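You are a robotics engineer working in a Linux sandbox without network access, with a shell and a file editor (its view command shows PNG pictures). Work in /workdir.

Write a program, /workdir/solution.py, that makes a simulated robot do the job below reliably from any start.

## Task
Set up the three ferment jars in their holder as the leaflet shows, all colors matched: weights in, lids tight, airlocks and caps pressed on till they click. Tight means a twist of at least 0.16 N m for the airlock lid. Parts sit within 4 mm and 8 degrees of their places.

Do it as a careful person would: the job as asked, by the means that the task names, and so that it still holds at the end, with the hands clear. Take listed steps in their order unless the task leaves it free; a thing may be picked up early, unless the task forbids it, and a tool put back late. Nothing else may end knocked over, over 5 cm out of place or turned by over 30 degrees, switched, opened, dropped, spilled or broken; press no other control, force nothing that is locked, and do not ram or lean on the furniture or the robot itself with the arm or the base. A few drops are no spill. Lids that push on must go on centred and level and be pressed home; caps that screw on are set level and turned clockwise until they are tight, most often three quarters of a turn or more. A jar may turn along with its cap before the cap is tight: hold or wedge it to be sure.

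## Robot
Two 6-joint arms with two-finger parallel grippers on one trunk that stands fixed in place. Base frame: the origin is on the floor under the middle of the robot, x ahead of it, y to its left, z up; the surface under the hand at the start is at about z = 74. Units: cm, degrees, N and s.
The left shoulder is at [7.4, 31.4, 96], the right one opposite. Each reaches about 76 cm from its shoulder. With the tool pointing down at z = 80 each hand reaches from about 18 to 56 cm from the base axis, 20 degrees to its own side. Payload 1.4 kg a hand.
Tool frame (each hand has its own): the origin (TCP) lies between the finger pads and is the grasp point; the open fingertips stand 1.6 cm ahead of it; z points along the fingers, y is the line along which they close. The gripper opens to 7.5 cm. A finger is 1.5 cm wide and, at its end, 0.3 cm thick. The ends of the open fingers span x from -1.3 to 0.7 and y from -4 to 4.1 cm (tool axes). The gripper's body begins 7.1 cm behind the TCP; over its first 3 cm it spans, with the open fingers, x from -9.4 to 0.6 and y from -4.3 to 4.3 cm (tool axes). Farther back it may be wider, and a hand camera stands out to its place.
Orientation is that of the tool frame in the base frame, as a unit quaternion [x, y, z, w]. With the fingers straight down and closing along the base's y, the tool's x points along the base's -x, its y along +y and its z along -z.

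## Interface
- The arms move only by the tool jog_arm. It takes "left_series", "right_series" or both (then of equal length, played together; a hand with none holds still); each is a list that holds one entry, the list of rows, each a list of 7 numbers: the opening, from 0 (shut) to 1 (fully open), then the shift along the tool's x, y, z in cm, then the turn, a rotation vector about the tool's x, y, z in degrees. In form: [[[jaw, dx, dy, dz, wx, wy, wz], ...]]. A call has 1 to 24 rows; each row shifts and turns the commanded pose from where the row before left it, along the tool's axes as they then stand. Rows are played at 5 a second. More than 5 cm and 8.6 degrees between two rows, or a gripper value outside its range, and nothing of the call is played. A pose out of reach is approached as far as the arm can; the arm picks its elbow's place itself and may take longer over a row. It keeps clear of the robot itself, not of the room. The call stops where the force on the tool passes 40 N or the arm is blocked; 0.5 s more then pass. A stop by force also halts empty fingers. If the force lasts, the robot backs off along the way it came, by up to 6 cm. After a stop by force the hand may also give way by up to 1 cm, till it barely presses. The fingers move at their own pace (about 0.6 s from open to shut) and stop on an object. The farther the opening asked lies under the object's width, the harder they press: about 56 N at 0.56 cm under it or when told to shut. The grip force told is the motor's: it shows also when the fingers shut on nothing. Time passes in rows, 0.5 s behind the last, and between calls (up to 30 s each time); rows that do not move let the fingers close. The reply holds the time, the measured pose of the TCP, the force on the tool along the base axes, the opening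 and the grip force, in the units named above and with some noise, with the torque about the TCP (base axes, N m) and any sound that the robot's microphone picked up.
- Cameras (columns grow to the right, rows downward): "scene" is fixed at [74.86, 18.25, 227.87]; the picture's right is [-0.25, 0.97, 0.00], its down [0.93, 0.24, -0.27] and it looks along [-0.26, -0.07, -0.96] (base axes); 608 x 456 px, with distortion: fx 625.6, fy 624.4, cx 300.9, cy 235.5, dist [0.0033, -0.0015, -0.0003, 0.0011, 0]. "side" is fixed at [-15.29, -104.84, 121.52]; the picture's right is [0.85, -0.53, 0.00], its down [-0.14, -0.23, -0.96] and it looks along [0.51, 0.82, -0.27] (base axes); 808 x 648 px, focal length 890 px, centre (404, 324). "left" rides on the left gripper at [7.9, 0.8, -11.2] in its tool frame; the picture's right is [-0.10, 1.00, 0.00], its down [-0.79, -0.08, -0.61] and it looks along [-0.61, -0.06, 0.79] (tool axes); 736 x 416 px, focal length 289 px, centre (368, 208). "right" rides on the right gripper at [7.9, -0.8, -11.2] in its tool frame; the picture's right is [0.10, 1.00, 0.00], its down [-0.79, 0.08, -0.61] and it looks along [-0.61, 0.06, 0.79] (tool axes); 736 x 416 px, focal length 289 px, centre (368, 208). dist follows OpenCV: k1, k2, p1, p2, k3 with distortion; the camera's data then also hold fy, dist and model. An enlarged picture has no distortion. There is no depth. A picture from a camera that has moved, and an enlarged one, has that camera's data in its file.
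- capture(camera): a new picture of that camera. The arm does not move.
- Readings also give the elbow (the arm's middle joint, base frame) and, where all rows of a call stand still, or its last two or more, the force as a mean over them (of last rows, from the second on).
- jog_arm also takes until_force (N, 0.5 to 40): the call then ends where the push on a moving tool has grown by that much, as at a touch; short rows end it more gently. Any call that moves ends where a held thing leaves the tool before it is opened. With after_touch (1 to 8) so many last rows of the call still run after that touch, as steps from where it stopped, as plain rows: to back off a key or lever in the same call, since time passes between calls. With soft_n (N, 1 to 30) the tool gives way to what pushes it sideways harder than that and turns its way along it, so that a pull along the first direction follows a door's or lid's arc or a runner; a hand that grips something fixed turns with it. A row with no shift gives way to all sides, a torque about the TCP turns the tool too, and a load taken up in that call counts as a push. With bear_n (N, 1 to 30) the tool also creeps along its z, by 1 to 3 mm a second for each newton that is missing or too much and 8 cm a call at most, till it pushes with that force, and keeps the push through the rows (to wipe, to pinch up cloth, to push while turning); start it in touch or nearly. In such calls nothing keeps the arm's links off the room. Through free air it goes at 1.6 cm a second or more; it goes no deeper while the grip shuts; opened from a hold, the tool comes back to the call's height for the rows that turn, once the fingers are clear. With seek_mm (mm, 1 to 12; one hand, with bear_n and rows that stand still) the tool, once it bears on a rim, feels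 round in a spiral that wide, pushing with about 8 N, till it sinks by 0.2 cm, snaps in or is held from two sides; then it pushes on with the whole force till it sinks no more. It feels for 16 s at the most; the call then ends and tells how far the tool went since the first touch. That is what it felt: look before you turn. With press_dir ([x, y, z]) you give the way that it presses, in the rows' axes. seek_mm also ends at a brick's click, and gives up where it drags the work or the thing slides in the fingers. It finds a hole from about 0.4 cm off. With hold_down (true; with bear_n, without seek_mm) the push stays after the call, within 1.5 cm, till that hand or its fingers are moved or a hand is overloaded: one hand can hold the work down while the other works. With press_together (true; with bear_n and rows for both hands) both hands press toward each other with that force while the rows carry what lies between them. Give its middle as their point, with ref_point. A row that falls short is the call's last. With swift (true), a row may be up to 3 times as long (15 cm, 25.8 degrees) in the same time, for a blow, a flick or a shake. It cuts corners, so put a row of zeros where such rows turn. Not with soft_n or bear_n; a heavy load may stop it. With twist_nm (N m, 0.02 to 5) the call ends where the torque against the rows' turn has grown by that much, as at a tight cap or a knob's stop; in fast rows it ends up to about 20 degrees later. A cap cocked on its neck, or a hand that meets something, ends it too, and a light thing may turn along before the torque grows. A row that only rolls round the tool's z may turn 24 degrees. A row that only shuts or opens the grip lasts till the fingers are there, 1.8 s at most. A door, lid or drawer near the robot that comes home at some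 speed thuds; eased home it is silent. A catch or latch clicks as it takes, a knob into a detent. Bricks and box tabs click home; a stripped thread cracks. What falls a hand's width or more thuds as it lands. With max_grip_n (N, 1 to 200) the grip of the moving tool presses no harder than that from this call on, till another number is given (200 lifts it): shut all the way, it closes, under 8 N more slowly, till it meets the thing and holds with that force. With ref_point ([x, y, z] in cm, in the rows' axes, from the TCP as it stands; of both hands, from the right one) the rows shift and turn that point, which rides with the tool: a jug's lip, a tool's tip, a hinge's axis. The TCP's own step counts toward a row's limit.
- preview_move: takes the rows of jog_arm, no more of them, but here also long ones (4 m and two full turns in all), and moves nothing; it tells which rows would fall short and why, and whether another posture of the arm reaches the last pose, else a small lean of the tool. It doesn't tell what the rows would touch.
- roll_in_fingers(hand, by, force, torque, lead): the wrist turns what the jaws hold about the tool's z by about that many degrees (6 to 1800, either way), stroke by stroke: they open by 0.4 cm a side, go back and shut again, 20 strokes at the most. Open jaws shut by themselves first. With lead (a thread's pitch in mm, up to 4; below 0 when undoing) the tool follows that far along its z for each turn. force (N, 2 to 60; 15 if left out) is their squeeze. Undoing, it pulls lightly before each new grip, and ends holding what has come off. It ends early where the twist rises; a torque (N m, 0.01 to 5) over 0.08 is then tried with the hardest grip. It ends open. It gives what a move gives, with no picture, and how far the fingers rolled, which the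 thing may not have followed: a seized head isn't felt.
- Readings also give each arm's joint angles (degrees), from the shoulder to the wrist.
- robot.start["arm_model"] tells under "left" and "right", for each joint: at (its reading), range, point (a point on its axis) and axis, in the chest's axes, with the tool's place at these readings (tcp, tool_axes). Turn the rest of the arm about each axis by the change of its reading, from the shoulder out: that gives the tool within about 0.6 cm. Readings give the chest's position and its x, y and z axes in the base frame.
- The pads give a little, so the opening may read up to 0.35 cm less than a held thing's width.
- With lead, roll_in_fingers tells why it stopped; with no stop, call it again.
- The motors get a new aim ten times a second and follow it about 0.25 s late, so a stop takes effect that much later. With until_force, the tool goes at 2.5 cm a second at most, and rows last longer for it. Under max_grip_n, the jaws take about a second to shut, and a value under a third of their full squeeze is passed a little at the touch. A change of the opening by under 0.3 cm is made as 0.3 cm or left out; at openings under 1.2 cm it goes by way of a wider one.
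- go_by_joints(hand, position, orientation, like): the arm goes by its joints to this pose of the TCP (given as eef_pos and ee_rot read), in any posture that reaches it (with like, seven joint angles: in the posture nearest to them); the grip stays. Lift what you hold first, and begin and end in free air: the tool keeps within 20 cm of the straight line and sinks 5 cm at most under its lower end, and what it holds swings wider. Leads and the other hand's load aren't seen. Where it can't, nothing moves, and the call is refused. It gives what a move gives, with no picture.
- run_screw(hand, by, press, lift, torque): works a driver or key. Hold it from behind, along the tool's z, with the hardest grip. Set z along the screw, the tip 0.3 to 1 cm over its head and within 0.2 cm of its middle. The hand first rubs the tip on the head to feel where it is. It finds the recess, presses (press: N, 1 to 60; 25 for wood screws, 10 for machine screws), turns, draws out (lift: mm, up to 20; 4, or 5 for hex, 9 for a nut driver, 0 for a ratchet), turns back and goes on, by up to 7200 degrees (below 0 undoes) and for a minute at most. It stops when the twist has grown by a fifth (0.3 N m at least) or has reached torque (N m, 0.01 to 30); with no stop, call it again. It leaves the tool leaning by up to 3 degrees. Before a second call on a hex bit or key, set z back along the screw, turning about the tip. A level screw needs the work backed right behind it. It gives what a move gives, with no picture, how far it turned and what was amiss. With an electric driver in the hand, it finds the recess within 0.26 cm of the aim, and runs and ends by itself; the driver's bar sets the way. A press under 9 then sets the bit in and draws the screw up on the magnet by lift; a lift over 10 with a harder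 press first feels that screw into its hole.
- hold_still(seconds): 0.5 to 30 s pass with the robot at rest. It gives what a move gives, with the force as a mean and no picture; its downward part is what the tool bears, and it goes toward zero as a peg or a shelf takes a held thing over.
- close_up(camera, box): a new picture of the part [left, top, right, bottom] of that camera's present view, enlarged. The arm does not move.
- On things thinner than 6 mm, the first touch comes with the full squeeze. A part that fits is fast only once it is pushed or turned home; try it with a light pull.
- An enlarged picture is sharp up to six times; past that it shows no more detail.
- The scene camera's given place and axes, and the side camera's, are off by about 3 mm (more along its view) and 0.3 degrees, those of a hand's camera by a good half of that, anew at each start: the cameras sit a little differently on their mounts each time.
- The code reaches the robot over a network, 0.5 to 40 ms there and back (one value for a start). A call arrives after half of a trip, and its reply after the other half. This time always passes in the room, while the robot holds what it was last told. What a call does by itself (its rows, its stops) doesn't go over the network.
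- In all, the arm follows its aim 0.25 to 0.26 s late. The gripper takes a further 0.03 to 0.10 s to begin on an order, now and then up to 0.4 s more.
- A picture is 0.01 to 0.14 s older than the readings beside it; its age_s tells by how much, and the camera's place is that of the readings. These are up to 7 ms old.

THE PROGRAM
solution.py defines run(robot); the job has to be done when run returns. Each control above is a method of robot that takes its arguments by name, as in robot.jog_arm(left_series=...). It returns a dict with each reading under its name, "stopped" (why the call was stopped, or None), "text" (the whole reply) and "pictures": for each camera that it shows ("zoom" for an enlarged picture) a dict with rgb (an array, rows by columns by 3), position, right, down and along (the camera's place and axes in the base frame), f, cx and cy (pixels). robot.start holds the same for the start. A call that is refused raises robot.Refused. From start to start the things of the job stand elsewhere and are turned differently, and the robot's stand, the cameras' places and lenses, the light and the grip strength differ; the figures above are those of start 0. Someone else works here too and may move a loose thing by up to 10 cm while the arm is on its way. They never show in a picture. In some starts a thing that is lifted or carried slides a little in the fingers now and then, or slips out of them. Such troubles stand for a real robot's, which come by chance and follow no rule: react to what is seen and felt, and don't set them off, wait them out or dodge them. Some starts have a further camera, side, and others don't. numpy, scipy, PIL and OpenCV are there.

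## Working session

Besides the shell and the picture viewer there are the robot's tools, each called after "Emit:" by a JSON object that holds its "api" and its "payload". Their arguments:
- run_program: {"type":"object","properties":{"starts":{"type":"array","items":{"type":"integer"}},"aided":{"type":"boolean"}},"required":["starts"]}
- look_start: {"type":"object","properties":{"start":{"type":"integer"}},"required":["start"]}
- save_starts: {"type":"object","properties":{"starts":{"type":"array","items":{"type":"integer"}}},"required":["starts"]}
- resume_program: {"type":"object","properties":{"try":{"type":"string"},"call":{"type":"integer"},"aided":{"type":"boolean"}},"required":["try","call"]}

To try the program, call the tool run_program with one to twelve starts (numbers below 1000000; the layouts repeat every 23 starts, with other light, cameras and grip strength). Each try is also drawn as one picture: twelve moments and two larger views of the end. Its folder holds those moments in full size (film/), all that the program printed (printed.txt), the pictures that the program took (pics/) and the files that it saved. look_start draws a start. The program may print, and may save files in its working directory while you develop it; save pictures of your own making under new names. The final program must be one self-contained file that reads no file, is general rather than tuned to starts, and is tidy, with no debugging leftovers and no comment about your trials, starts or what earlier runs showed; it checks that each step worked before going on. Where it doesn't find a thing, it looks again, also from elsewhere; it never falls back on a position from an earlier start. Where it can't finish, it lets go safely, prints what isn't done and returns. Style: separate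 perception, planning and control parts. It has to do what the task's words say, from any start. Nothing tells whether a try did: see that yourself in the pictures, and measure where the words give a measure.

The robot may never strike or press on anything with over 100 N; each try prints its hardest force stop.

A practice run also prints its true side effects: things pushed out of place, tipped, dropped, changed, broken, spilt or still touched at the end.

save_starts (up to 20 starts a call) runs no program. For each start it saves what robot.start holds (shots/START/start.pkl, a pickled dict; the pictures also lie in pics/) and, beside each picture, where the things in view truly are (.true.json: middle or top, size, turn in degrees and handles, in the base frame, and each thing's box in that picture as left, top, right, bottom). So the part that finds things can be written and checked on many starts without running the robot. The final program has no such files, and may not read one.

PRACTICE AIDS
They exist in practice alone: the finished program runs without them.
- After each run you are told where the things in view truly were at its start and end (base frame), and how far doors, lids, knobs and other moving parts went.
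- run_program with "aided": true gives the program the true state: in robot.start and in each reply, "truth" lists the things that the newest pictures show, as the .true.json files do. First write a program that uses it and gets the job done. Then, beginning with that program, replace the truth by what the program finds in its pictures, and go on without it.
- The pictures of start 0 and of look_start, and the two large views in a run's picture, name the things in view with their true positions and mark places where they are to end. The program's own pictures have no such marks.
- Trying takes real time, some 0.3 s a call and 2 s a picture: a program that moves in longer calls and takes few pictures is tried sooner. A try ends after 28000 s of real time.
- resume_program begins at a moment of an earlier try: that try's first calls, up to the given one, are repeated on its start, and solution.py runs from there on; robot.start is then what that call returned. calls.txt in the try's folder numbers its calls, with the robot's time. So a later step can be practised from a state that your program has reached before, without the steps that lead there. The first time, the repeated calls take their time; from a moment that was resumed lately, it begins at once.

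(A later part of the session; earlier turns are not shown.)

```bash
cd /workdir && ls && cat build.sh && wc -l src/*.py && cat src/a_head.py src/b_shapes.py
```

```text
__pycache__
build.sh
dev.py
exp_err.py
exp_err2.py
exp_fr.py
exp_g.py
exp_k.py
kin.py
lib.py
pics
runs
shots
solution.py
src
start0
tmp
tools.py
cd /workdir; cat src/*.py > lib.py
   88 src/a_head.py
  222 src/b_shapes.py
  184 src/c_vision.py
   84 src/e_model.py
  154 src/f_plan.py
  159 src/g_control.py
  891 total
"""Sets up three ferment jars in their holder: jars, weights, lids, airlocks, caps.

Lengths are in cm and forces in N. A pose is a 4x4 matrix, in the base frame unless named otherwise.
"""
import itertools

import cv2
import numpy as np
from scipy.optimize import least_squares
from scipy.spatial import ConvexHull
from scipy.spatial.transform import Rotation

UP = np.array([0.0, 0.0, 1.0])
DEG = np.pi / 180


# ======================================================================================
# Geometry
# ======================================================================================

def unit(v):
    v = np.asarray(v, float)
    return v / (np.linalg.norm(v, axis=-1, keepdims=True) + 1e-12)


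def rot(vector):
    return cv2.Rodrigues(np.asarray(vector, float))[0]


def rotvec(matrix):
    return Rotation.from_matrix(matrix[:3, :3]).as_rotvec()


def pose(position=(0, 0, 0), rotation=None):
    T = np.eye(4)
    T[:3, 3] = position
    if rotation is not None:
        T[:3, :3] = rotation
    return T


def inv(T):
    return pose(-T[:3, :3].T @ T[:3, 3], T[:3, :3].T)


def apply(T, points):
    return np.asarray(points, float) @ T[:3, :3].T + T[:3, 3]


def shifted(T, shift):
    return pose(T[:3, 3] + shift, T[:3, :3])


def turned(T, vector, about):
    """T turned by a rotation vector about a point."""
    R = rot(vector)
    return pose(about + R @ (T[:3, 3] - about), R @ T[:3, :3])


def difference(A, B):
    """Shift and rotation vector that lead from pose B to pose A."""
    return np.r_[A[:3, 3] - B[:3, 3], rotvec(A[:3, :3] @ B[:3, :3].T)]


def stepped(T, step):
    return pose(T[:3, 3] + step[:3], rot(step[3:]) @ T[:3, :3])


def turn_between(a, b):
    """The shortest rotation vector that takes direction a to direction b."""
    axis = np.cross(unit(a), unit(b))
    return unit(axis) * np.arctan2(np.linalg.norm(axis), unit(a) @ unit(b))


def angle_between(a, b):
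    return np.arccos(np.clip(unit(a) @ unit(b), -1, 1))


def wrap(angle, period=2 * np.pi):
    return (angle + period / 2) % period - period / 2


def heading(v):
    return np.arctan2(v[1], v[0])


def level(angle):
    return np.array([np.cos(angle), np.sin(angle), 0.0])


# ======================================================================================
# Shapes of the parts and of the gripper
# ======================================================================================

def section(z, half, corner, normals):
    """Points of a rounded square (a circle if corner == half) that face these directions."""
    n = np.c_[np.cos(normals), np.sin(normals)]
    return np.c_[(half - corner) * np.sign(n) + corner * n, np.full(len(n), z)]


def outline(z, half, corner=None, count=48):
    angles = (np.arange(count) + 0.5) * 2 * np.pi / count
    return section(z, half, half if corner is None else corner, angles)


def rectangle(z, half_x, half_y, corner):
    points = outline(z, half_y, corner, 16)
    points[:, 0] += np.sign(points[:, 0]) * (half_x - half_y)
    return points


def box(low, high):
    return np.array(list(itertools.product(*zip(low, high))), float)


class Convex:
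    """The convex hull of some points."""

    def __init__(self, points):
        self.points = np.asarray(points, float)
        planes = np.unique(ConvexHull(self.points).equations.round(5), axis=0)
        self.normals, self.offsets = planes[:, :3], planes[:, 3]
        self.centre = self.points.mean(0)
        self.radius = np.linalg.norm(self.points - self.centre, axis=1).max()

    def distance(self, points):
        """A lower bound of the distance from the hull, negative inside."""
        return (points @ self.normals.T + self.offsets).max(-1)

    def hides(self, eye, points, margin):
        """Which points have the hull, grown by margin, between themselves and the eye."""
        start = eye @ self.normals.T + self.offsets - margin
        slope = (points - eye) @ self.normals.T
        t = -start / np.where(np.abs(slope) < 1e-9, 1e-9, slope)
        enter = np.where(slope < 0, t, 0).max(1)
        leave = np.where(slope >= 0, t, 1).min(1)
        return enter < np.minimum(leave, 1)


class Shape:
    """A rigid body: the edges that a camera can see on it, and the room that it takes up."""

    def __init__(self):
        self.curves = []      # (closed polyline, weight)
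        self.walls = []       # (lower section, upper section, weight): they show as silhouettes
        self.opaque = []
        self.hulls = []

    def curve(self, points, weight=1.0):
        self.curves.append((np.asarray(points, float), weight))

    def solid(self, points, opaque=True):
        self.hulls.append(Convex(points))
        if opaque:
            self.opaque.append(self.hulls[-1])

    def loft(self, sections, weight=1.0, opaque=True):
        """Adds a convex stack of sections, each (z, half width[, corner radius])."""
        sections = [(s[0], s[1], s[-1]) for s in sections]
        for s in sections:
            self.curve(outline(*s), weight)
        self.walls += [(a, b, weight) for a, b in zip(sections, sections[1:])]
        self.solid(np.vstack([outline(*s, count=24) for s in sections]), opaque)

    def edges(self, eye, spacing):
        """Points, tangents and weights along the edges as seen from eye, in the shape's frame."""
        lines = [(np.vstack([points, points[:1]]), weight) for points, weight in self.curves]
        angles = (np.arange(360) + 0.5) * DEG
        for a, b, weight in self.walls:
            low, high = section(*a, angles), section(*b, angles)
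            tangent = np.c_[-np.sin(angles), np.cos(angles), np.zeros(360)]
            facing = (np.cross(tangent, high - low) * (eye - low)).sum(1) > 0
            lines += [(np.array([low[i], high[i]]), weight) for i in np.flatnonzero(facing != np.roll(facing, 1))]
        points, tangents, weights = [], [], []
        for line, weight in lines:
            steps = np.diff(line, axis=0)
            along = np.r_[0, np.cumsum(np.linalg.norm(steps, axis=1))]
            count = max(1, int(along[-1] / spacing))
            at = (np.arange(count) + 0.5) * along[-1] / count
            index = np.searchsorted(along, at) - 1
            tangents.append(unit(steps[index]))
            points.append(line[index] + tangents[-1] * (at - along[index])[:, None])
            weights.append(np.full(count, weight))
        points, tangents, weights = np.vstack(points), np.vstack(tangents), np.concatenate(weights)
        seen = ~self.hides(eye, points, -0.02)
        return points[seen], tangents[seen], weights[seen]

    def hides(self, eye, points, margin):
        hidden = np.zeros(len(points), bool)
        for hull in self.opaque:
            hidden |= hull.hides(eye, points, margin)
        return hidden


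TABLE = 74.0
TRAY_HEIGHT = 0.8
HOLDER_SIZE = (29.0, 11.0, 1.8)
POCKET_PITCH, POCKET_OFFSET, POCKET_FLOOR, POCKET_HALF = 9.6, 1.2, 0.4, 3.0
LABEL_OFFSET = -3.9


def holder_shape(floor=POCKET_FLOOR, half=POCKET_HALF, pitch=POCKET_PITCH, off=POCKET_OFFSET, corner=0.7, lab=LABEL_OFFSET, lx=3.1, ly=1.0, oc=0.8):
    shape = Shape()
    x, y, top = HOLDER_SIZE[0] / 2, HOLDER_SIZE[1] / 2, HOLDER_SIZE[2]
    shape.curve(rectangle(top, x, y, oc))
    shape.curve(rectangle(0, x, y, oc), 0.3)
    for k in (-1, 0, 1):
        shape.curve(outline(top, half, corner) + (k * pitch, off, 0))
        shape.curve(outline(floor, half, corner) + (k * pitch, off, 0), 0.3)
        shape.curve(rectangle(top, lx, ly, 0.01) + (k * pitch, lab, 0), 1.5)
    shape.solid(box((-x + 0.3, -y, 0), (x - 0.3, off - half, top)))
    shape.solid(box((-x + 0.3, off + half, 0), (x - 0.3, y, top)))
    for left, right in ((-x, -pitch - half), (-pitch + half, -half), (half, pitch - half), (pitch + half, x)):
        shape.solid(box((left, -y + 0.3, 0), (right, y - 0.3, top)))
    return shape


def lid_shape(r=2.88, h=1.7, g=1.1, top=2.6, ch=0.1, hole=0.65):
    shape = Shape()
    shape.loft([(0, r), (h - ch, r), (h, r - ch)])
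    shape.loft([(h, g), (top, g)])
    shape.curve(outline(top, hole), 0.5)
    return shape


def cap_shape(r=1.95, h=1.35, ch=0.15):
    shape = Shape()
    shape.loft([(0, r), (h - ch, r), (h, r - ch)])
    return shape


def weight_shape(r=2.1, h=1.1, ch=0.2, k=0.65, top=2.9, kc=0.12):
    shape = Shape()
    shape.loft([(0, r - ch), (ch, r), (h - ch, r), (h, r - ch)])
    shape.loft([(h, k), (top - kc, k), (top, k - kc)])
    return shape


def airlock_shape(tip=0.33, taper=0.5, stem=0.5, sl=1.4, sh=0.85, cone=2.3, base=3.7, r=1.6, rt=1.58):
    shape = Shape()
    shape.loft([(0, tip), (taper, stem), (sl, stem)])
    shape.loft([(sl, sh), (cone, r), (base, r)])
    shape.loft([(base, rt), (7.0, rt)], 0.5, opaque=False)
    return shape


def jar_shape(half=2.9, corner=0.9, b0=4.0, b1=6.0, c0=0.5, c1=7.0, ch=2.62, cc=0.65, sh=8.5, neck=2.55, n0=8.8, inner=2.3):
    shape = Shape()
    shape.loft([(b0, half + 0.02, corner), (b1, half + 0.02, corner)], 1.5)
    shape.loft([(c0, ch, cc), (c1, ch, cc)], 0.7)
    shape.loft([(0.2, half, corner), (sh, half, corner)], 0.3, opaque=False)
    shape.loft([(n0, neck), (10.8, neck)], 0.4, opaque=False)
    shape.curve(outline(10.8, inner), 0.4)
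    return shape


def tray_shape(half_x, half_y, stands=()):
    shape = Shape()
    shape.curve(rectangle(TRAY_HEIGHT, half_x, half_y, 1.0))
    shape.curve(rectangle(0, half_x, half_y, 1.0), 0.3)
    shape.solid(np.vstack([rectangle(z, half_x, half_y, 1.0) for z in (0, TRAY_HEIGHT)]))
    for x, y in stands:
        shape.curve(rectangle(2.4, 1.3, 1.3, 0.01) + (x, y, 0), 0.5)
        shape.curve(outline(2.4, 0.55) + (x, y, 0))
        shape.solid(box((x - 1.3, y - 1.3, TRAY_HEIGHT), (x + 1.3, y + 1.3, 2.4)))
    return shape


def leaflet_shape():
    """The leaflet on its easel. Its foot runs along y, and it leans back towards x."""
    shape = Shape()
    shape.solid([(x, y, z) for x, z in ((0, 0), (15, 26), (20, 0)) for y in (-21, 21)])
    return shape


def gripper_shape(width):
    """The hand in its tool frame, with the fingers that far apart."""
    shape = Shape()
    tip = [(0.7, 1.6, 0, 0.25), (-0.9, 1.6, 0, 0.25), (0.7, -2.0, 0.1, 0.9), (-4.5, -2.0, 0.1, 0.9)]
    root = tip[2:] + [(-9.6, -4.4, 0.2, 1.6), (-9.6, -5.6, 0.2, 2.3), (0.7, -5.6, 0.2, 2.4), (0.7, -7.1, 0.2, 2.4)]
    for side in (-1, 1):
        for piece in (tip, root):
            shape.solid([(x, side * (width / 2 + y), z) for x, z, *faces in piece for y in faces])
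    shape.solid(box((-9.4, -4.3, -9.5), (0.7, 4.3, -6.4)))
    shape.solid(box((-9.0, -2.9, -20.0), (-1.5, 2.9, -9.5)))
    return shape


def finger_outline(width, x0=0.7, z0=1.55, t0=0.17, t1=0.85, t2=2.25, z1=-2.0, z2=-5.4, xi=-0.9, i0=0.0, i1=0.3, rail=-6.4):
    """The lines of the fingers that stand out against the background in the hand's own camera."""
    shape = Shape()
    for side in (-1, 1):
        outer = [(x0, t0, z0), (x0, t1, z1), (x0, t2, z2)]
        inner = [(x0, i0, z0), (xi, i0, z0), (-7.0, i1, -3.6)]
        for line in (outer, inner):
            points = [(x, side * (width / 2 + y), z) for x, y, z in line]
            shape.curve(points + points[-2:0:-1], 0.5)
    shape.curve([(x0, -3.0, rail), (x0, 0.0, rail)], 0.5)
    return shape


def surface_points(hull, spacing):
    """Points all over a convex hull, about spacing apart."""
    points = []
    for a, b, c in hull.points[ConvexHull(hull.points).simplices]:
        n = int(max(np.linalg.norm(b - a), np.linalg.norm(c - a), np.linalg.norm(c - b)) / spacing * 2) + 1
        points += [a + (b - a) * i / n + (c - a) * j / n for i in range(n + 1) for j in range(n + 1 - i)]
    points = np.array(points)
    points = points[np.argsort(-np.linalg.norm(points - hull.centre, axis=1))]
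    return points[np.unique(np.round(points / spacing), axis=0, return_index=True)[1]]
```

```bash
cd /workdir && cat src/c_vision.py src/e_model.py
```

```text
# ======================================================================================
# Perception: pictures and the fit of a shape to their edges
# ======================================================================================

class View:
    """A picture with its camera. blockers lists (shape, pose) of what may hide things in it."""

    def __init__(self, picture, camera=None, blockers=()):
        self.rgb = picture['rgb']
        self.size = self.rgb.shape[1::-1]
        self.focal = np.array([picture['f'], picture.get('fy', picture['f'])], float)
        self.centre = np.array([picture['cx'], picture['cy']], float) - 0.5
        if camera is None:
            u, _, vt = np.linalg.svd(np.column_stack([picture[k] for k in ('right', 'down', 'along')]))
            camera = pose(picture['position'], u @ vt)
        self.camera = camera
        self.blockers = list(blockers)
        self._features = {}

    @property
    def eye(self):
        return self.camera[:3, 3]

    def depth(self, points):
        return (points - self.eye) @ self.camera[:3, 2]

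    def project(self, points):
        local = (np.asarray(points, float) - self.eye) @ self.camera[:3, :3]
        return local[..., :2] / np.maximum(local[..., 2:], 0.1) * self.focal + self.centre

    def rays(self, pixels):
        flat = (np.asarray(pixels, float) - self.centre) / self.focal
        return unit(np.concatenate([flat, np.ones_like(flat[..., :1])], -1) @ self.camera[:3, :3].T)

    def on_plane(self, pixels, z):
        rays = self.rays(pixels)
        return self.eye + rays * (z - self.eye[2]) / np.minimum(rays[..., 2:], -1e-3)

    def scale(self, point):
        """Pixels per cm at that point."""
        return self.focal[0] / max(self.depth(point), 1.0)

    def shows(self, points, border=2, margin=0.15):
        pixels = self.project(points)
        seen = ((pixels > border) & (pixels < np.array(self.size) - 1 - border)).all(-1) & (self.depth(points) > 2)
        for shape, T in self.blockers:
            back = inv(T)
            seen &= ~shape.hides(apply(back, self.eye), apply(back, points), margin)
        return seen

    def features(self, blur):
        """Brightness and two colour ratios, all logarithmic, so that shade changes only the first."""
        blur = round(blur, 1)
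        if blur not in self._features:
            r, g, b = np.log(cv2.GaussianBlur(self.rgb.astype(np.float32), (0, 0), blur) + 18).transpose(2, 0, 1)
            self._features[blur] = np.dstack([(r + g + b) / 3 * 0.6, (r - g) * 1.6, (g - b) * 1.2])
        return self._features[blur]


def sample(image, pixels):
    pixels = pixels.astype(np.float32)
    return cv2.remap(image, pixels[..., 0], pixels[..., 1], cv2.INTER_LINEAR, borderMode=cv2.BORDER_REPLICATE)


def seen_edges(view, shape, T, spacing):
    """The visible edge points of a shape, with their pixels, normals in the picture and weights."""
    points, tangents, weights = shape.edges(apply(inv(T), view.eye), spacing)
    points, tangents = apply(T, points), tangents @ T[:3, :3].T
    seen = view.shows(points)
    points, tangents, weights = points[seen], tangents[seen], weights[seen]
    pixels = view.project(points)
    run = view.project(points + 0.01 * tangents) - pixels
    length = np.linalg.norm(run, axis=1) * 100 * view.depth(points) / view.focal[0]
    return points, pixels, unit(run) @ [[0, 1], [-1, 0]], weights * np.minimum(length, 1)


def edge_profiles(view, pixels, normals, reach, step):
    """How much of an edge there is along each normal, within reach steps of the pixel."""
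    offsets = np.arange(-reach - 1, reach + 2) * step
    image = view.features(max(0.7, 0.7 * step))
    line = pixels[:, None] + offsets[None, :, None] * normals[:, None]
    aside = (normals @ [[0, 1], [-1, 0]])[:, None] * 1.5 * step
    values = sum(sample(image, line + k * aside) for k in (-1, 0, 1)) / 3
    return offsets[1:-1], np.linalg.norm(values[:, 2:] - values[:, :-2], axis=-1)


def edge_peaks(offsets, strength):
    """The local maxima of the profiles: their exact offsets and a saturating measure of their height."""
    before, here, after = strength[:, :-2], strength[:, 1:-1], strength[:, 2:]
    peak = (here >= before) & (here > after)
    shift = 0.5 * (before - after) / np.minimum(before - 2 * here + after, -1e-6)
    at = offsets[1:-1] + np.where(peak, shift, 0) * (offsets[1] - offsets[0])
    return at, peak * here ** 2 / (here ** 2 + 0.08 ** 2)


def pixel_jacobian(view, points, normals, centre):
    """How far each point moves along its normal for a small shift and turn about centre."""
    R = view.camera[:3, :3]
    local = (points - view.eye) @ R
    n = normals * view.focal / local[:, 2:]
    direction = np.c_[n, -(n * local[:, :2]).sum(1) / local[:, 2]] @ R.T
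    return np.c_[direction, np.cross(points - centre, direction)]


def spread(shift, turn, axes=None):
    """The information matrix of a pose known to these standard deviations (cm, degrees) along axes."""
    axes = np.eye(3) if axes is None else axes
    frame = np.kron(np.eye(2), axes)
    deviation = np.r_[np.broadcast_to(shift, 3), np.broadcast_to(turn, 3) * DEG]
    return frame @ np.diag(deviation ** -2.0) @ frame.T


class Fit:
    """A fitted pose, what the picture alone tells of it, and how much of the outline was found."""

    def __init__(self, T, information, score, length, surprise=0.0):
        self.T, self.information, self.score, self.length, self.surprise = T, information, score, length, surprise


def fit_pose(view, shape, start, information, mean=None, slack=0.3, spacing=0.2, levels=None):
    """Moves the shape from start, by about slack cm at the most, till its edges lie on the picture's."""
    T, mean = start, start if mean is None else mean
    scale = view.scale(T[:3, 3])
    finest = max(0.8, 0.015 * scale)
    count = levels or int(np.clip(np.log(slack * scale / finest) / np.log(1.6), 1, 8)) + 1
    measured, score, length = np.zeros((6, 6)), 0.0, 0.0
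    for width in np.geomspace(max(slack * scale, finest), finest, count):
        points, pixels, normals, weights = seen_edges(view, shape, T, spacing)
        if len(points) < 8:
            return Fit(T, np.zeros((6, 6)), 0.0, 0.0)
        step = max(finest * 0.8, width / 3)
        at, height = edge_peaks(*edge_profiles(view, pixels, normals, int(3 * width / step) + 2, step))
        local = apply(inv(T), points)
        noise = max(width, 0.03 * scale) ** 2 * max(1.0, 1.0 / spacing)
        for _ in range(4):
            points = apply(T, local)
            gaps = at - ((view.project(points) - pixels) * normals).sum(1)[:, None]
            match = height * np.exp(-0.5 * (gaps / width) ** 2)
            total = match.sum(1)
            gap = (match * gaps).sum(1) / (total + 1e-9)
            trust = weights * total / (total + 0.15)
            J = pixel_jacobian(view, points, normals, T[:3, 3])
            measured = (J.T * trust) @ J / noise
            pull = J.T @ (trust * gap) / noise + information @ difference(mean, T)
            T = stepped(T, np.linalg.solve(measured + information, pull))
        score = weights @ match.max(1) / weights.sum()
        length = weights.sum() * spacing
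    off = difference(T, mean)
    return Fit(T, measured, score, length, off @ information @ off)


def transport(offset):
    """Takes a small shift and turn about one point to the same motion about a point offset from it."""
    A = np.eye(6)
    A[:3, 3:] = np.cross(np.eye(3), offset).T
    return A


def search_pose(view, shape, mean, information, spacing=0.2, tries=3):
    """Fits the shape from the most promising of many poses drawn from what is known of it."""
    points, pixels, normals, weights = seen_edges(view, shape, mean, 2 * spacing)
    if len(points) < 8:
        return Fit(mean, np.zeros((6, 6)), 0.0, 0.0)
    pick = np.linspace(0, len(points) - 1, min(len(points), 160)).astype(int)
    points, normals, weights = points[pick], normals[pick], weights[pick]
    draws = np.random.default_rng(0).normal(size=(2500, 6)) @ np.linalg.cholesky(np.linalg.inv(information)).T
    draws = np.vstack([np.zeros(6), 1.3 * draws])
    scale = view.scale(mean[:3, 3])
    scatter = np.sqrt(np.mean((pixel_jacobian(view, points, normals, mean[:3, 3]) @ draws[:200].T) ** 2))
    step = float(np.clip(scatter / 7, max(1.0, 0.05 * scale), max(1.5, 0.3 * scale)))
    turns = Rotation.from_rotvec(draws[:, 3:]).as_matrix()
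    at = view.project((points - mean[:3, 3]) @ turns.transpose(0, 2, 1) + (mean[:3, 3] + draws[:, :3])[:, None])
    image = view.features(0.8 * step)
    change = ((sample(image, at + normals * step) - sample(image, at - normals * step)) ** 2).sum(-1)
    promise = change / (change + 0.15 ** 2) @ weights
    starts = []
    for i in np.argsort(-promise)[:60]:
        if len(starts) < tries and all(np.abs(((at[i] - at[j]) * normals).sum(1)).mean() > 1.5 * step for j in starts):
            starts.append(i)
    fits = [fit_pose(view, shape, stepped(mean, draws[i]), information, mean, 1.5 * step / scale, spacing)
            for i in starts]
    return max(fits, key=lambda fit: fit.score - 0.004 * fit.surprise)


# ======================================================================================
# Perception: what is known of the table and of where the hands and cameras truly are
# ======================================================================================

COLOURS = ('green', 'purple', 'orange')
SHAPES = {
    'holder': holder_shape(), 'jar tray': tray_shape(10, 13),
    'parts tray': tray_shape(11, 13, [(8, -9), (8, 0), (8, 9)]), 'leaflet': leaflet_shape(),
    'jar': jar_shape(), 'weight': weight_shape(), 'lid': lid_shape(), 'airlock': airlock_shape(), 'cap': cap_shape(),
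}


class Thing:
    """A thing on the table. Its pose is kept relative to its base: a hand, another thing or nothing."""

    def __init__(self, kind, colour=None, T=None):
        self.kind, self.colour, self.shape = kind, colour, SHAPES[kind]
        self.base, self.local = None, T

    def __str__(self):
        return f'{self.colour} {self.kind}' if self.colour else self.kind

    @property
    def T(self):
        return self.local if self.base is None or self.local is None else self.base.T @ self.local

    @T.setter
    def T(self, T):
        self.local = T if self.base is None else inv(self.base.T) @ T

    def attach(self, base):
        T, self.base = self.T, base
        self.T = T


class Calibration:
    """A Kalman filter over the errors of the cameras' poses and the places of the large flat things.

    An arm's errors are offsets of its six joints, of its base and of its tool.
    """

    ARM = np.r_[[1.3 * DEG] * 6, [0.8] * 3, [0.4 * DEG] * 3, [0.2] * 3, [0.4 * DEG] * 3]
    SCENE = np.r_[0.4, 0.4, 0.8, [0.35 * DEG] * 3]
    PLANAR = [0, 1, 5]

    def __init__(self, landmarks):
        deviations = {'left': self.ARM, 'right': self.ARM, 'scene': self.SCENE}
        deviations.update({thing: np.array([1.0, 1.0, 3 * DEG]) for thing in landmarks})
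        ends = np.cumsum([len(d) for d in deviations.values()])
        self.index = {key: np.arange(end - len(d), end) for (key, d), end in zip(deviations.items(), ends)}
        self.covariance = np.diag(np.concatenate(list(deviations.values())) ** 2)
        self.errors = {key: np.zeros(len(deviations[key])) for key in ('left', 'right', 'scene')}

    def loosen(self, thing, shift, turn):
        """Allows for the thing having moved by about that much (cm, degrees)."""
        i = self.index[thing]
        self.covariance[i, i] += np.array([shift, shift, turn * DEG]) ** 2

    def _model(self, camera, thing):
        lever = transport(thing.T[:3, 3] - camera.T[:3, 3])
        H = np.zeros((6, len(self.covariance)))
        H[:, self.index[camera.name]] = -lever @ camera.sensitivity()
        if thing in self.index:
            H[self.PLANAR, self.index[thing]] = 1
        return H, lever @ np.linalg.inv(spread(0.08, 0.2)) @ lever.T

    def expectation(self, camera, thing):
        """The covariance of the pose at which this camera will see the thing."""
        H, noise = self._model(camera, thing)
        return H @ self.covariance @ H.T + noise

    def update(self, camera, thing, fit):
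        H, noise = self._model(camera, thing)
        prior = H @ self.covariance @ H.T + noise
        gain = self.covariance @ H.T @ np.linalg.inv(prior)
        step = gain @ difference(fit.T, thing.T)
        self.covariance -= gain @ (prior - np.linalg.inv(np.linalg.inv(prior) + fit.information)) @ gain.T
        for key, i in self.index.items():
            if key in self.errors:
                self.errors[key] += step[i]
            else:
                key.T = stepped(key.T, np.eye(6)[:, self.PLANAR] @ step[i])
```

```bash
cd /workdir && cat src/f_plan.py src/g_control.py; cat tools.py; cat dev.py
```

```text
# ======================================================================================
# Planning: kinematics, clearance and routes
# ======================================================================================

class Chain:
    """The kinematics of one arm as its readings have it. Joint angles may come in batches."""

    def __init__(self, model, chest):
        real = [i for i, (low, high) in enumerate(model['range']) if high > low]
        self.real = real
        self.limits = np.radians(model['range'])[real]
        self.points = np.array(model['point'])[real] + chest
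        self.axes = unit(np.array(model['axis'])[real])
        u, _, vt = np.linalg.svd(np.array(model['tool_axes']).T)
        self.tool = pose(np.array(model['tcp']) + chest, u @ vt)
        self.tool, self.points, axes = self.frames(-np.radians(model['at'])[real])
        self.axes, self.tool[:3, :3] = np.round(axes), np.round(self.tool[:3, :3])
        self.wrist = np.array([self.points[5, 0], self.points[0, 1], self.points[5, 2]])
        self.points[4:] = self.wrist

    def frames(self, q):
        """The tool's pose, and a point and the axis of each joint."""
        q = np.asarray(q, float)
        T = np.broadcast_to(np.eye(4), q.shape[:-1] + (4, 4))
        points, axes = [], []
        for i, (point, axis) in enumerate(zip(self.points, self.axes)):
            points.append(T[..., :3, :3] @ point + T[..., :3, 3])
            axes.append(T[..., :3, :3] @ axis)
            K, angle = np.cross(np.eye(3), axis), q[..., i, None, None]
            turn = np.zeros_like(T) + np.eye(4)
            turn[..., :3, :3] += np.sin(angle) * K + (1 - np.cos(angle)) * K @ K
            turn[..., :3, 3] = point - turn[..., :3, :3] @ point
            T = T @ turn
        return T @ self.tool, np.stack(points, -2), np.stack(axes, -2)

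    def forward(self, q):
        return self.frames(q)[0]

    def jacobian(self, q, point=None):
        T, points, axes = self.frames(q)
        return np.c_[np.cross(axes, (T[:3, 3] if point is None else point) - points), axes].T

    def inverse(self, T):
        """The joint angles with the elbow up; not-a-number where the arm is too short."""
        base, shoulder, elbow, forearm = self.points[:4]
        wrist = T[..., :3, :3] @ apply(inv(self.tool), self.wrist) + T[..., :3, 3] - base
        bearing = np.arctan2(wrist[..., 1], wrist[..., 0])
        z = T[..., :3, 2]
        ahead = z[..., 0] * np.cos(bearing) + z[..., 1] * np.sin(bearing)
        aside = z[..., 1] * np.cos(bearing) - z[..., 0] * np.sin(bearing)
        pitch = np.arctan2(ahead, z[..., 2]) % (2 * np.pi)

        def flat(v):
            return v[2] + 1j * v[0]

        goal = (wrist[..., 2] + 1j * np.hypot(wrist[..., 0], wrist[..., 1]) - flat(shoulder - base)
                - flat(self.wrist - forearm) * np.exp(1j * pitch))
        upper, lower = flat(elbow - shoulder), flat(forearm - elbow)
        cosine = (np.abs(goal) ** 2 - abs(upper) ** 2 - abs(lower) ** 2) / (2 * abs(upper * lower))
        with np.errstate(invalid='ignore'):
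            bend = np.arccos(cosine) - np.angle(lower / upper)
            lean = np.angle(goal / (upper + lower * np.exp(1j * bend)))
        q = np.stack([bearing * self.axes[0, 2], lean, bend, pitch - lean - bend,
                      np.arccos(np.clip(aside * self.tool[1, 2], -1, 1)), 0 * bearing], -1)
        rest = np.swapaxes(self.forward(q)[..., :3, :3], -1, -2) @ T[..., :3, :3]
        q[..., 5] = np.arctan2(rest[..., 1, 0], rest[..., 0, 0]) * (self.axes[5] @ self.tool[:3, 2])
        return q

    def strain(self, q):
        """How awkward a posture is: 0 at ease, growing near the joints' ends and the arm's full stretch."""
        low = np.maximum(self.limits[:, 0], np.radians([-180, -180, 22, -180, 25, -180]))
        high = np.minimum(self.limits[:, 1], np.radians([180, 180, 165, 180, 155, 180]))
        room = np.minimum(q - low, high - q) / DEG
        comfort = np.array([20, 20, 45, 12, 35, 25])
        with np.errstate(invalid='ignore'):
            cost = (np.maximum(0, 1 - room / comfort) ** 2 * [1, 1, 3, 1, 1, 1]).sum(-1)
            return np.where((room > 1.5).all(-1), cost, np.inf)


def hand_rotation(yaw, tilt, lean=0.0):
    """Fingers down with the camera behind them; tilt swings them ahead, lean to their left (radians)."""
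    return rot(UP * yaw) @ rot((lean, 0, 0)) @ rot((0, -tilt, 0)) @ np.diag([-1.0, 1, -1])


class HandPoints:
    """Points all over the hand in its tool frame, to measure its clearance."""

    def __init__(self):
        hulls = gripper_shape(0).hulls
        finger = np.vstack([surface_points(hulls[2], 0.7), hulls[2].points, surface_points(hulls[3], 1.5)])
        self.fingers = np.vstack([finger, finger * (1, -1, 1)])
        self.sides = np.repeat([[0, 0.5, 0], [0, -0.5, 0]], len(finger), axis=0)
        camera = Convex(box((6.7, -2.1, -13.2), (9.7, 2.1, -10.2)))
        stick = Convex(box((-1.5, -1.2, -12.2), (6.7, 1.2, -11.2)))
        self.body = np.vstack([surface_points(hulls[4], 2.0), surface_points(hulls[5], 3.0),
                               surface_points(camera, 1.3), surface_points(stick, 2.0)])

    def at(self, width):
        return np.vstack([self.fingers + self.sides * width, self.body])


HAND_POINTS = HandPoints()
PLATFORM = Convex(box((-15, -45, 60), (15.5, 45, 89)))


def clearance(poses, points, things, table=True):
    """For each pose, the least distance from the points, carried at that pose, to the things."""
    world = points @ poses[:, :3, :3].transpose(0, 2, 1) + poses[:, None, :3, 3]
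    least = np.minimum(3.0, world[..., 2].min(1) - TABLE if table else np.full(len(poses), 3.0))
    low, high = world.min(1) - 3, world.max(1) + 3
    for hull, T in [(PLATFORM, np.eye(4))] + [(hull, thing.T) for thing in things for hull in thing.shape.hulls]:
        corners = apply(T, hull.points)
        first, last = corners.min(0), corners.max(0)
        near = np.flatnonzero(((low < last) & (high > first)).all(1))
        rows, columns = np.nonzero(((world[near] > first - 3) & (world[near] < last + 3)).all(2))
        if len(rows):
            np.minimum.at(least, near[rows], hull.distance(apply(inv(T), world[near[rows], columns])))
    return least


def straight(A, B, step=1.0, turn=5 * DEG):
    """Poses from A (left out) to B along a straight line."""
    d = difference(B, A)
    count = int(max(np.linalg.norm(d[:3]) / step, np.linalg.norm(d[3:]) / turn) - 1e-6) + 1
    return np.array([stepped(A, d * k / count) for k in range(1, count + 1)])


def plan_route(arm, goal, points, things):
    """Joint angles that lead up, across and down to the goal, as low as is clear of the things."""
    start, end = arm.T, arm.joints_for(goal)
    if not np.isfinite(arm.chain.strain(end)):
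        return None
    count = int(max(np.abs(end - arm.q).max() / (5 * DEG), np.linalg.norm(goal[:3, 3] - start[:3, 3]) / 1.5)) + 2
    across = arm.pose_at(np.linspace(arm.q, end, count))
    allowed = clearance(np.array([start, goal]), points, things)
    best = (-np.inf, None)
    for height in np.r_[0, np.arange(min(start[2, 3], goal[2, 3]) + 1.5, 108, 1.5)]:
        raised = across.copy()
        raised[:, 2, 3] = np.maximum(raised[:, 2, 3], height)
        path = np.concatenate([straight(start, raised[0], 1.5), raised[1:], straight(raised[-1], goal, 1.5)])
        for _ in range(16):
            short = ~np.isfinite(arm.chain.strain(arm.joints_for(path)))
            path[short, :3, 3] -= 0.7 * unit((path[short, :3, 3] - arm.chain.points[0]) * (1, 1, 0))
        if short[1:].any():
            continue
        away = np.linalg.norm(path[:, None, :3, 3] - [start[:3, 3], goal[:3, 3]], axis=2)
        needed = np.minimum(1.6, (allowed - 0.25 + 0.15 * np.maximum(away - 4, 0)).min(1))
        spare = (clearance(path, points, things) - needed).min()
        best = max(best, (spare, arm.joints_for(path[int(short[0]):])), key=lambda pair: pair[0])
        if spare >= 0:
            break
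    return best[1] if best[0] > -0.8 else None


# ======================================================================================
# Control: one arm, with soft joints that stick
# ======================================================================================

class Trouble(Exception):
    """A step did not go as meant."""


class Arm:
    """Drives an arm through the angles that its joints aim at, and tells where its hand truly is."""

    STIFFNESS = np.array([7500, 7000, 7000, 1300, 1300, 1300.0])        # N cm per radian
    FRICTION = np.radians([0.18, 0.62, 0.22, 0.38, 0.42, 0.33])         # how far a joint trails its aim
    SCATTER = np.radians([0.09, 0.12, 0.1, 0.13, 0.13, 0.13])           # how well it makes a small step
    OPEN = 7.5

    def __init__(self, robot, name, calibration):
        self.robot, self.name, self.errors = robot, name, calibration.errors[name]
        self.chain = Chain(robot.start['arm_model'][name], np.array(robot.start['chest position']))
        self.read(robot.start)
        self.aim = self.q.copy()
        self.lead = np.array([-self.FRICTION, self.FRICTION])
        self.opening = self.width
        self.load = 0.0
        self.sounds = []
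        self.mount = inv(self.chain.forward(self.q)) @ View(robot.start['pictures'][name]).camera

    def read(self, reply):
        def get(key):
            return np.array(reply[f'{self.name}_{key}'], float)

        q = np.radians(get('joint angles'))[self.chain.real]
        read = pose(get('eef_pos'), Rotation.from_quat(get('ee_rot')).as_matrix())
        weight = 1 / np.r_[[0.012] * 3, [0.05 * DEG] * 3]
        J = self.chain.jacobian(q) * weight[:, None]
        gap = difference(read, self.chain.forward(q)) * weight
        self.q = q + np.linalg.solve(J.T @ J + np.eye(6) / (0.04 * DEG) ** 2, J.T @ gap)
        self.width = float(get('width'))
        self.force = get('mean force' if f'{self.name}_mean force' in reply else 'ft_force')
        self.torque = get('ft_torque')
        self.reply = reply

    # ---- where the hand truly is

    def _corrections(self):
        e = self.errors
        return shifted(turned(np.eye(4), e[9:12], self.chain.points[0]), e[6:9]), pose(e[12:15], rot(e[15:]))

    def pose_at(self, q):
        base, tool = self._corrections()
        return base @ self.chain.forward(q + self.errors[:6]) @ tool

    def joints_for(self, T):
        base, tool = self._corrections()
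        return self.chain.inverse(inv(base) @ T @ inv(tool)) - self.errors[:6]

    @property
    def T(self):
        return self.pose_at(self.q)

    def sensitivity(self):
        """How the hand's true pose changes with each of the arm's errors."""
        T = self.T
        return np.c_[self.chain.jacobian(self.q), transport(T[:3, 3] - self.chain.points[0]),
                     np.kron(np.eye(2), T[:3, :3])]

    def strain(self, T):
        return self.chain.strain(self.joints_for(T))

    # ---- motion

    def give(self, force, point=None, torque=(0, 0, 0), q=None):
        """How far the joints must aim beyond their angles for the hand to exert this force and torque."""
        J = self.chain.jacobian(self.q if q is None else q, point)
        return J.T @ np.r_[force, np.multiply(torque, 100)] / self.STIFFNESS

    def play(self, aims, **options):
        """Sends these aims, one row each, and more where they lie far apart. Returns why it stopped, if so."""
        rows, before = [], self.chain.forward(self.aim)
        for aim in aims:
            d = difference(self.chain.forward(aim), before)
            count = int(max(np.linalg.norm(d[:3]) / 4.4, np.linalg.norm(d[3:]) / (7.8 * DEG))) + 1
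            for after in self.chain.forward(np.linspace(self.aim, aim, count + 1)[1:]):
                step = inv(before) @ after
                rows.append([float(np.clip(self.opening / self.OPEN, 0, 1)), *step[:3, 3].tolist(),
                             *(rotvec(step) / DEG).tolist()])
                before = after
            self.aim = np.array(aim)
        for first in range(0, len(rows), 24):
            self.read(self.robot.jog_arm(**{f'{self.name}_series': [rows[first:first + 24]]}, **options))
            if self.reply['stopped']:
                self.aim = self.q - self.give(self.force, torque=self.torque)
                return self.reply['stopped']
        return None

    def follow(self, path, press=0.0, free=True, **options):
        """Takes the joints through these angles, each led by as much as friction and load hold it back."""
        aims, before, sense = [], self.q, np.zeros(6, int)
        lead = self.aim - self.q - self.give(UP * self.load)
        lead = np.clip(lead, *self.lead)
        for k, q in enumerate(path):
            moves = np.abs(q - before) > 0.04 * DEG
            sense = np.where(moves, np.sign(q - before), sense).astype(int)
            lead = np.where(moves, self.lead[(sense > 0).astype(int), range(6)], lead)
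            before = np.where(moves, q, before)
            aims.append(q + lead + self.give(UP * (self.load - press * (k + 1) / len(path)), q=q))
        stopped = self.play(aims, **options)
        if stopped:
            raise Trouble(f'the {self.name} arm was stopped ({stopped})')
        if free:
            miss = np.clip(path[-1] - self.q, -self.FRICTION, self.FRICTION) * (sense != 0)
            self.lead += np.where([sense < 0, sense > 0], 0.6, 0.15) * miss
            middle = self.lead.mean(0)
            half = np.clip(self.lead[1] - middle, 0.6 * self.FRICTION, 1.7 * self.FRICTION)
            self.lead = np.array([middle - half, middle + half])

    def travel(self, path, step=3.5):
        """Follows a long path of joint angles at an even pace, with a gentle start and end."""
        path = np.vstack([self.q, path])
        poses = self.chain.forward(path)
        steps = np.array([difference(b, a) for a, b in zip(poses, poses[1:])])
        length = np.maximum(np.linalg.norm(steps[:, :3], axis=1) / step, np.linalg.norm(steps[:, 3:], axis=1) / (7 * DEG))
        along = np.r_[0, np.cumsum(length + 1e-6)]
        pace = np.r_[0.4, 0.8, np.ones(max(0, int(along[-1] - 1.3))), 0.7, 0.3]
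        at = np.cumsum(pace) / pace.sum() * along[-1]
        self.follow(np.array([np.interp(at, along, joint) for joint in path.T]).T)

    def line(self, goal, step=1.2, **options):
        """Moves the hand straight to a pose."""
        path = self.joints_for(straight(self.T, goal, step, 6 * DEG))
        if not np.isfinite(path).all():
            raise Trouble(f'the {self.name} arm cannot reach there')
        self.follow(path, **options)

    def settle(self, goal, point=None, across=0.05, height=0.2, turn=0.7, tries=6):
        """Nudges the fewest joints till a point that rides with the hand is within these bounds of its goal."""
        local = np.zeros(3) if point is None else apply(inv(self.T), point)
        weight = 1 / np.r_[across, across, height, [turn * DEG] * 3]
        for _ in range(tries):
            T = self.T
            gap = np.r_[apply(goal, local) - apply(T, local), difference(goal, T)[3:]] * weight
            if np.abs(gap).max() < 1:
                return True
            J = self.chain.jacobian(self.q, apply(T, local)) * weight[:, None]
            options = []
            for used in map(np.array, itertools.product((0, 1), repeat=6)):
                A = J * used
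                step = np.linalg.solve(A.T @ A + np.eye(6) / (3 * DEG) ** 2, A.T @ gap)
                cost = ((gap - A @ step) ** 2).sum() + 0.5 * ((A * self.SCATTER) ** 2).sum()
                options.append((cost if used.any() else np.inf, step))
            self.follow([self.q + min(options, key=lambda option: option[0])[1]])
        return False

    def set_opening(self, opening, force=None):
        """Moves the fingers while the arm stands still."""
        self.opening = opening
        self.play([self.aim] * 2, **({} if force is None else {'max_grip_n': force}))
import pickle, json, numpy as np, cv2
from PIL import Image
def load(s): return pickle.load(open(f'/workdir/shots/{s}/start.pkl','rb'))
def truth(s):
    import glob
    out={}
    for f in glob.glob(f'/workdir/shots/{s}/pics/*.true.json'):
        for t in json.load(open(f))['things']:
            out[(t['name'],tuple(t['centre']))]=t
    return list(out.values())
def mosaic(imgs, cols, name):
    h=max(i.shape[0] for i in imgs); w=max(i.shape[1] for i in imgs)
    rows=(len(imgs)+cols-1)//cols
    M=np.zeros((rows*h,cols*w,3),np.uint8)
    for k,i in enumerate(imgs):
        M[(k//cols)*h:(k//cols)*h+i.shape[0],(k%cols)*w:(k%cols)*w+i.shape[1]]=i
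    Image.fromarray(M).save(name)
def rectify(pic,X,half,ppc=60,ex=None,ey=None,grid=1.0):
    """view of a plane through X (default: vertical, facing the camera) with a cm grid"""
    X=np.array(X,float)
    if ex is None:
        d=X-pic['position']; ex=np.cross(d,[0,0,1]); ex/=np.linalg.norm(ex); ey=np.array([0,0,-1.])
    a=np.arange(-half[0]*ppc,half[0]*ppc)/ppc; b=np.arange(-half[1]*ppc,half[1]*ppc)/ppc
    P=X+a[None,:,None]*ex+b[:,None,None]*ey-pic['position']; z=P@pic['along']
    u=pic['f']*(P@pic['right'])/z+pic['cx']; v=pic['f']*(P@pic['down'])/z+pic['cy']
    im=cv2.remap(pic['rgb'],u.astype('f4'),v.astype('f4'),cv2.INTER_CUBIC)
    if grid:
        for i in np.arange(-int(half[0]/grid),int(half[0]/grid)+1)*grid:
            for j in np.arange(-int(half[1]/grid),int(half[1]/grid)+1)*grid:
                cv2.circle(im,(int((i+half[0])*ppc),int((j+half[1])*ppc)),2 if i==0 or j==0 else 1,(0,255,255),-1)
    return im
def draw(view,bodies,img=None,col=(0,255,255),k=1,spacing=0.15):
    import lib
    if img is None: img=cv2.resize(view.rgb,None,fx=k,fy=k,interpolation=cv2.INTER_CUBIC)
    for sh,T in bodies:
        _,px,_,w=lib.seen_edges(view,sh,T,spacing)
        for p in px:
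            x,y=np.round((p+.5)*k-.5).astype(int)
            if 0<=y<img.shape[0] and 0<=x<img.shape[1]: img[y,x]=col
    return img
def tpose(t):
    import lib
    R=lib.rot([0,0,np.radians(t['yaw'])]); return lib.pose(np.array(t['centre'])-[0,0,t['size'][2]/2],R)
import numpy as np, pickle, time
from scipy.spatial.transform import Rotation as Rot
from kin import *
np.set_printoptions(precision=2,suppress=True,linewidth=170)
class Arm:
    def __init__(s,robot,side):
        s.robot=robot; s.side=side; s.read(robot.start); s.cp=s.p.copy(); s.cR=s.R.copy(); s.jaw=min(1,s.w/7.5)
        if 'arm_model' in robot.start: s.chain=Chain(robot.start['arm_model'][side])
    def read(s,r):
        s.r=r; k=s.side+'_'
        s.p=np.array(r[k+'eef_pos']); s.R=Rot.from_quat(r[k+'ee_rot']).as_matrix(); s.w=r[k+'width']; s.f=np.array(r[k+'ft_force']); s.t=np.array(r[k+'ft_torque'])
        s.q=np.array(r[k+'joint angles'])[[0,1,3,4,5,6]]
    def play(s,poses,jaw=None,**kw):
        if jaw is not None: s.jaw=jaw
        for i in range(0,len(poses),24):
            rows=[]
            for p,R in poses[i:i+24]:
                rows.append([float(s.jaw),*map(float,s.cR.T@(p-s.cp)),*map(float,Rot.from_matrix(s.cR.T@R).as_rotvec(degrees=True))]); s.cp,s.cR=p,R
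            r=s.robot.jog_arm(**{s.side+'_series':[rows]},**kw); s.read(r)
            if r['stopped']:
                print('STOP',r['stopped']); s.cp,s.cR=s.p.copy(),s.R.copy(); break
        return r
    def line(s,p,R=None,jaw=None,step=4.,astep=8.,**kw):
        p=np.array(p,float); R=s.cR if R is None else R
        rv=Rot.from_matrix(s.cR.T@R).as_rotvec()
        n=int(max(1,np.ceil(np.linalg.norm(p-s.cp)/step),np.ceil(np.degrees(np.linalg.norm(rv))/astep)))
        return s.play([(s.cp+(p-s.cp)*k/n,s.cR@Rot.from_rotvec(rv*k/n).as_matrix()) for k in range(1,n+1)],jaw,**kw)
    def err(s): return s.p-s.cp, Rot.from_matrix(s.R@s.cR.T).as_rotvec(degrees=True)
def proj(pic,X):
    X=np.asarray(X,float)-pic['position']; z=X@pic['along']
    return np.stack([pic['f']*(X@pic['right'])/z+pic['cx'],pic.get('fy',pic['f'])*(X@pic['down'])/z+pic['cy']],-1)
def zoom(robot,cam,X,rad,base=None):
    b=base or robot.start['pictures'][cam]; u=proj(b,X); h,w=b['rgb'].shape[:2]
    s=max(h/12,rad*b['f']/((np.array(X)-b['position'])@b['along']))
    box=[u[0]-s*w/h,u[1]-s,u[0]+s*w/h,u[1]+s]
    box=[int(max(0,box[0])),int(max(0,box[1])),int(min(w,box[2])),int(min(h,box[3]))]
    return robot.close_up(camera=cam,box=box)['pictures']['zoom']
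```

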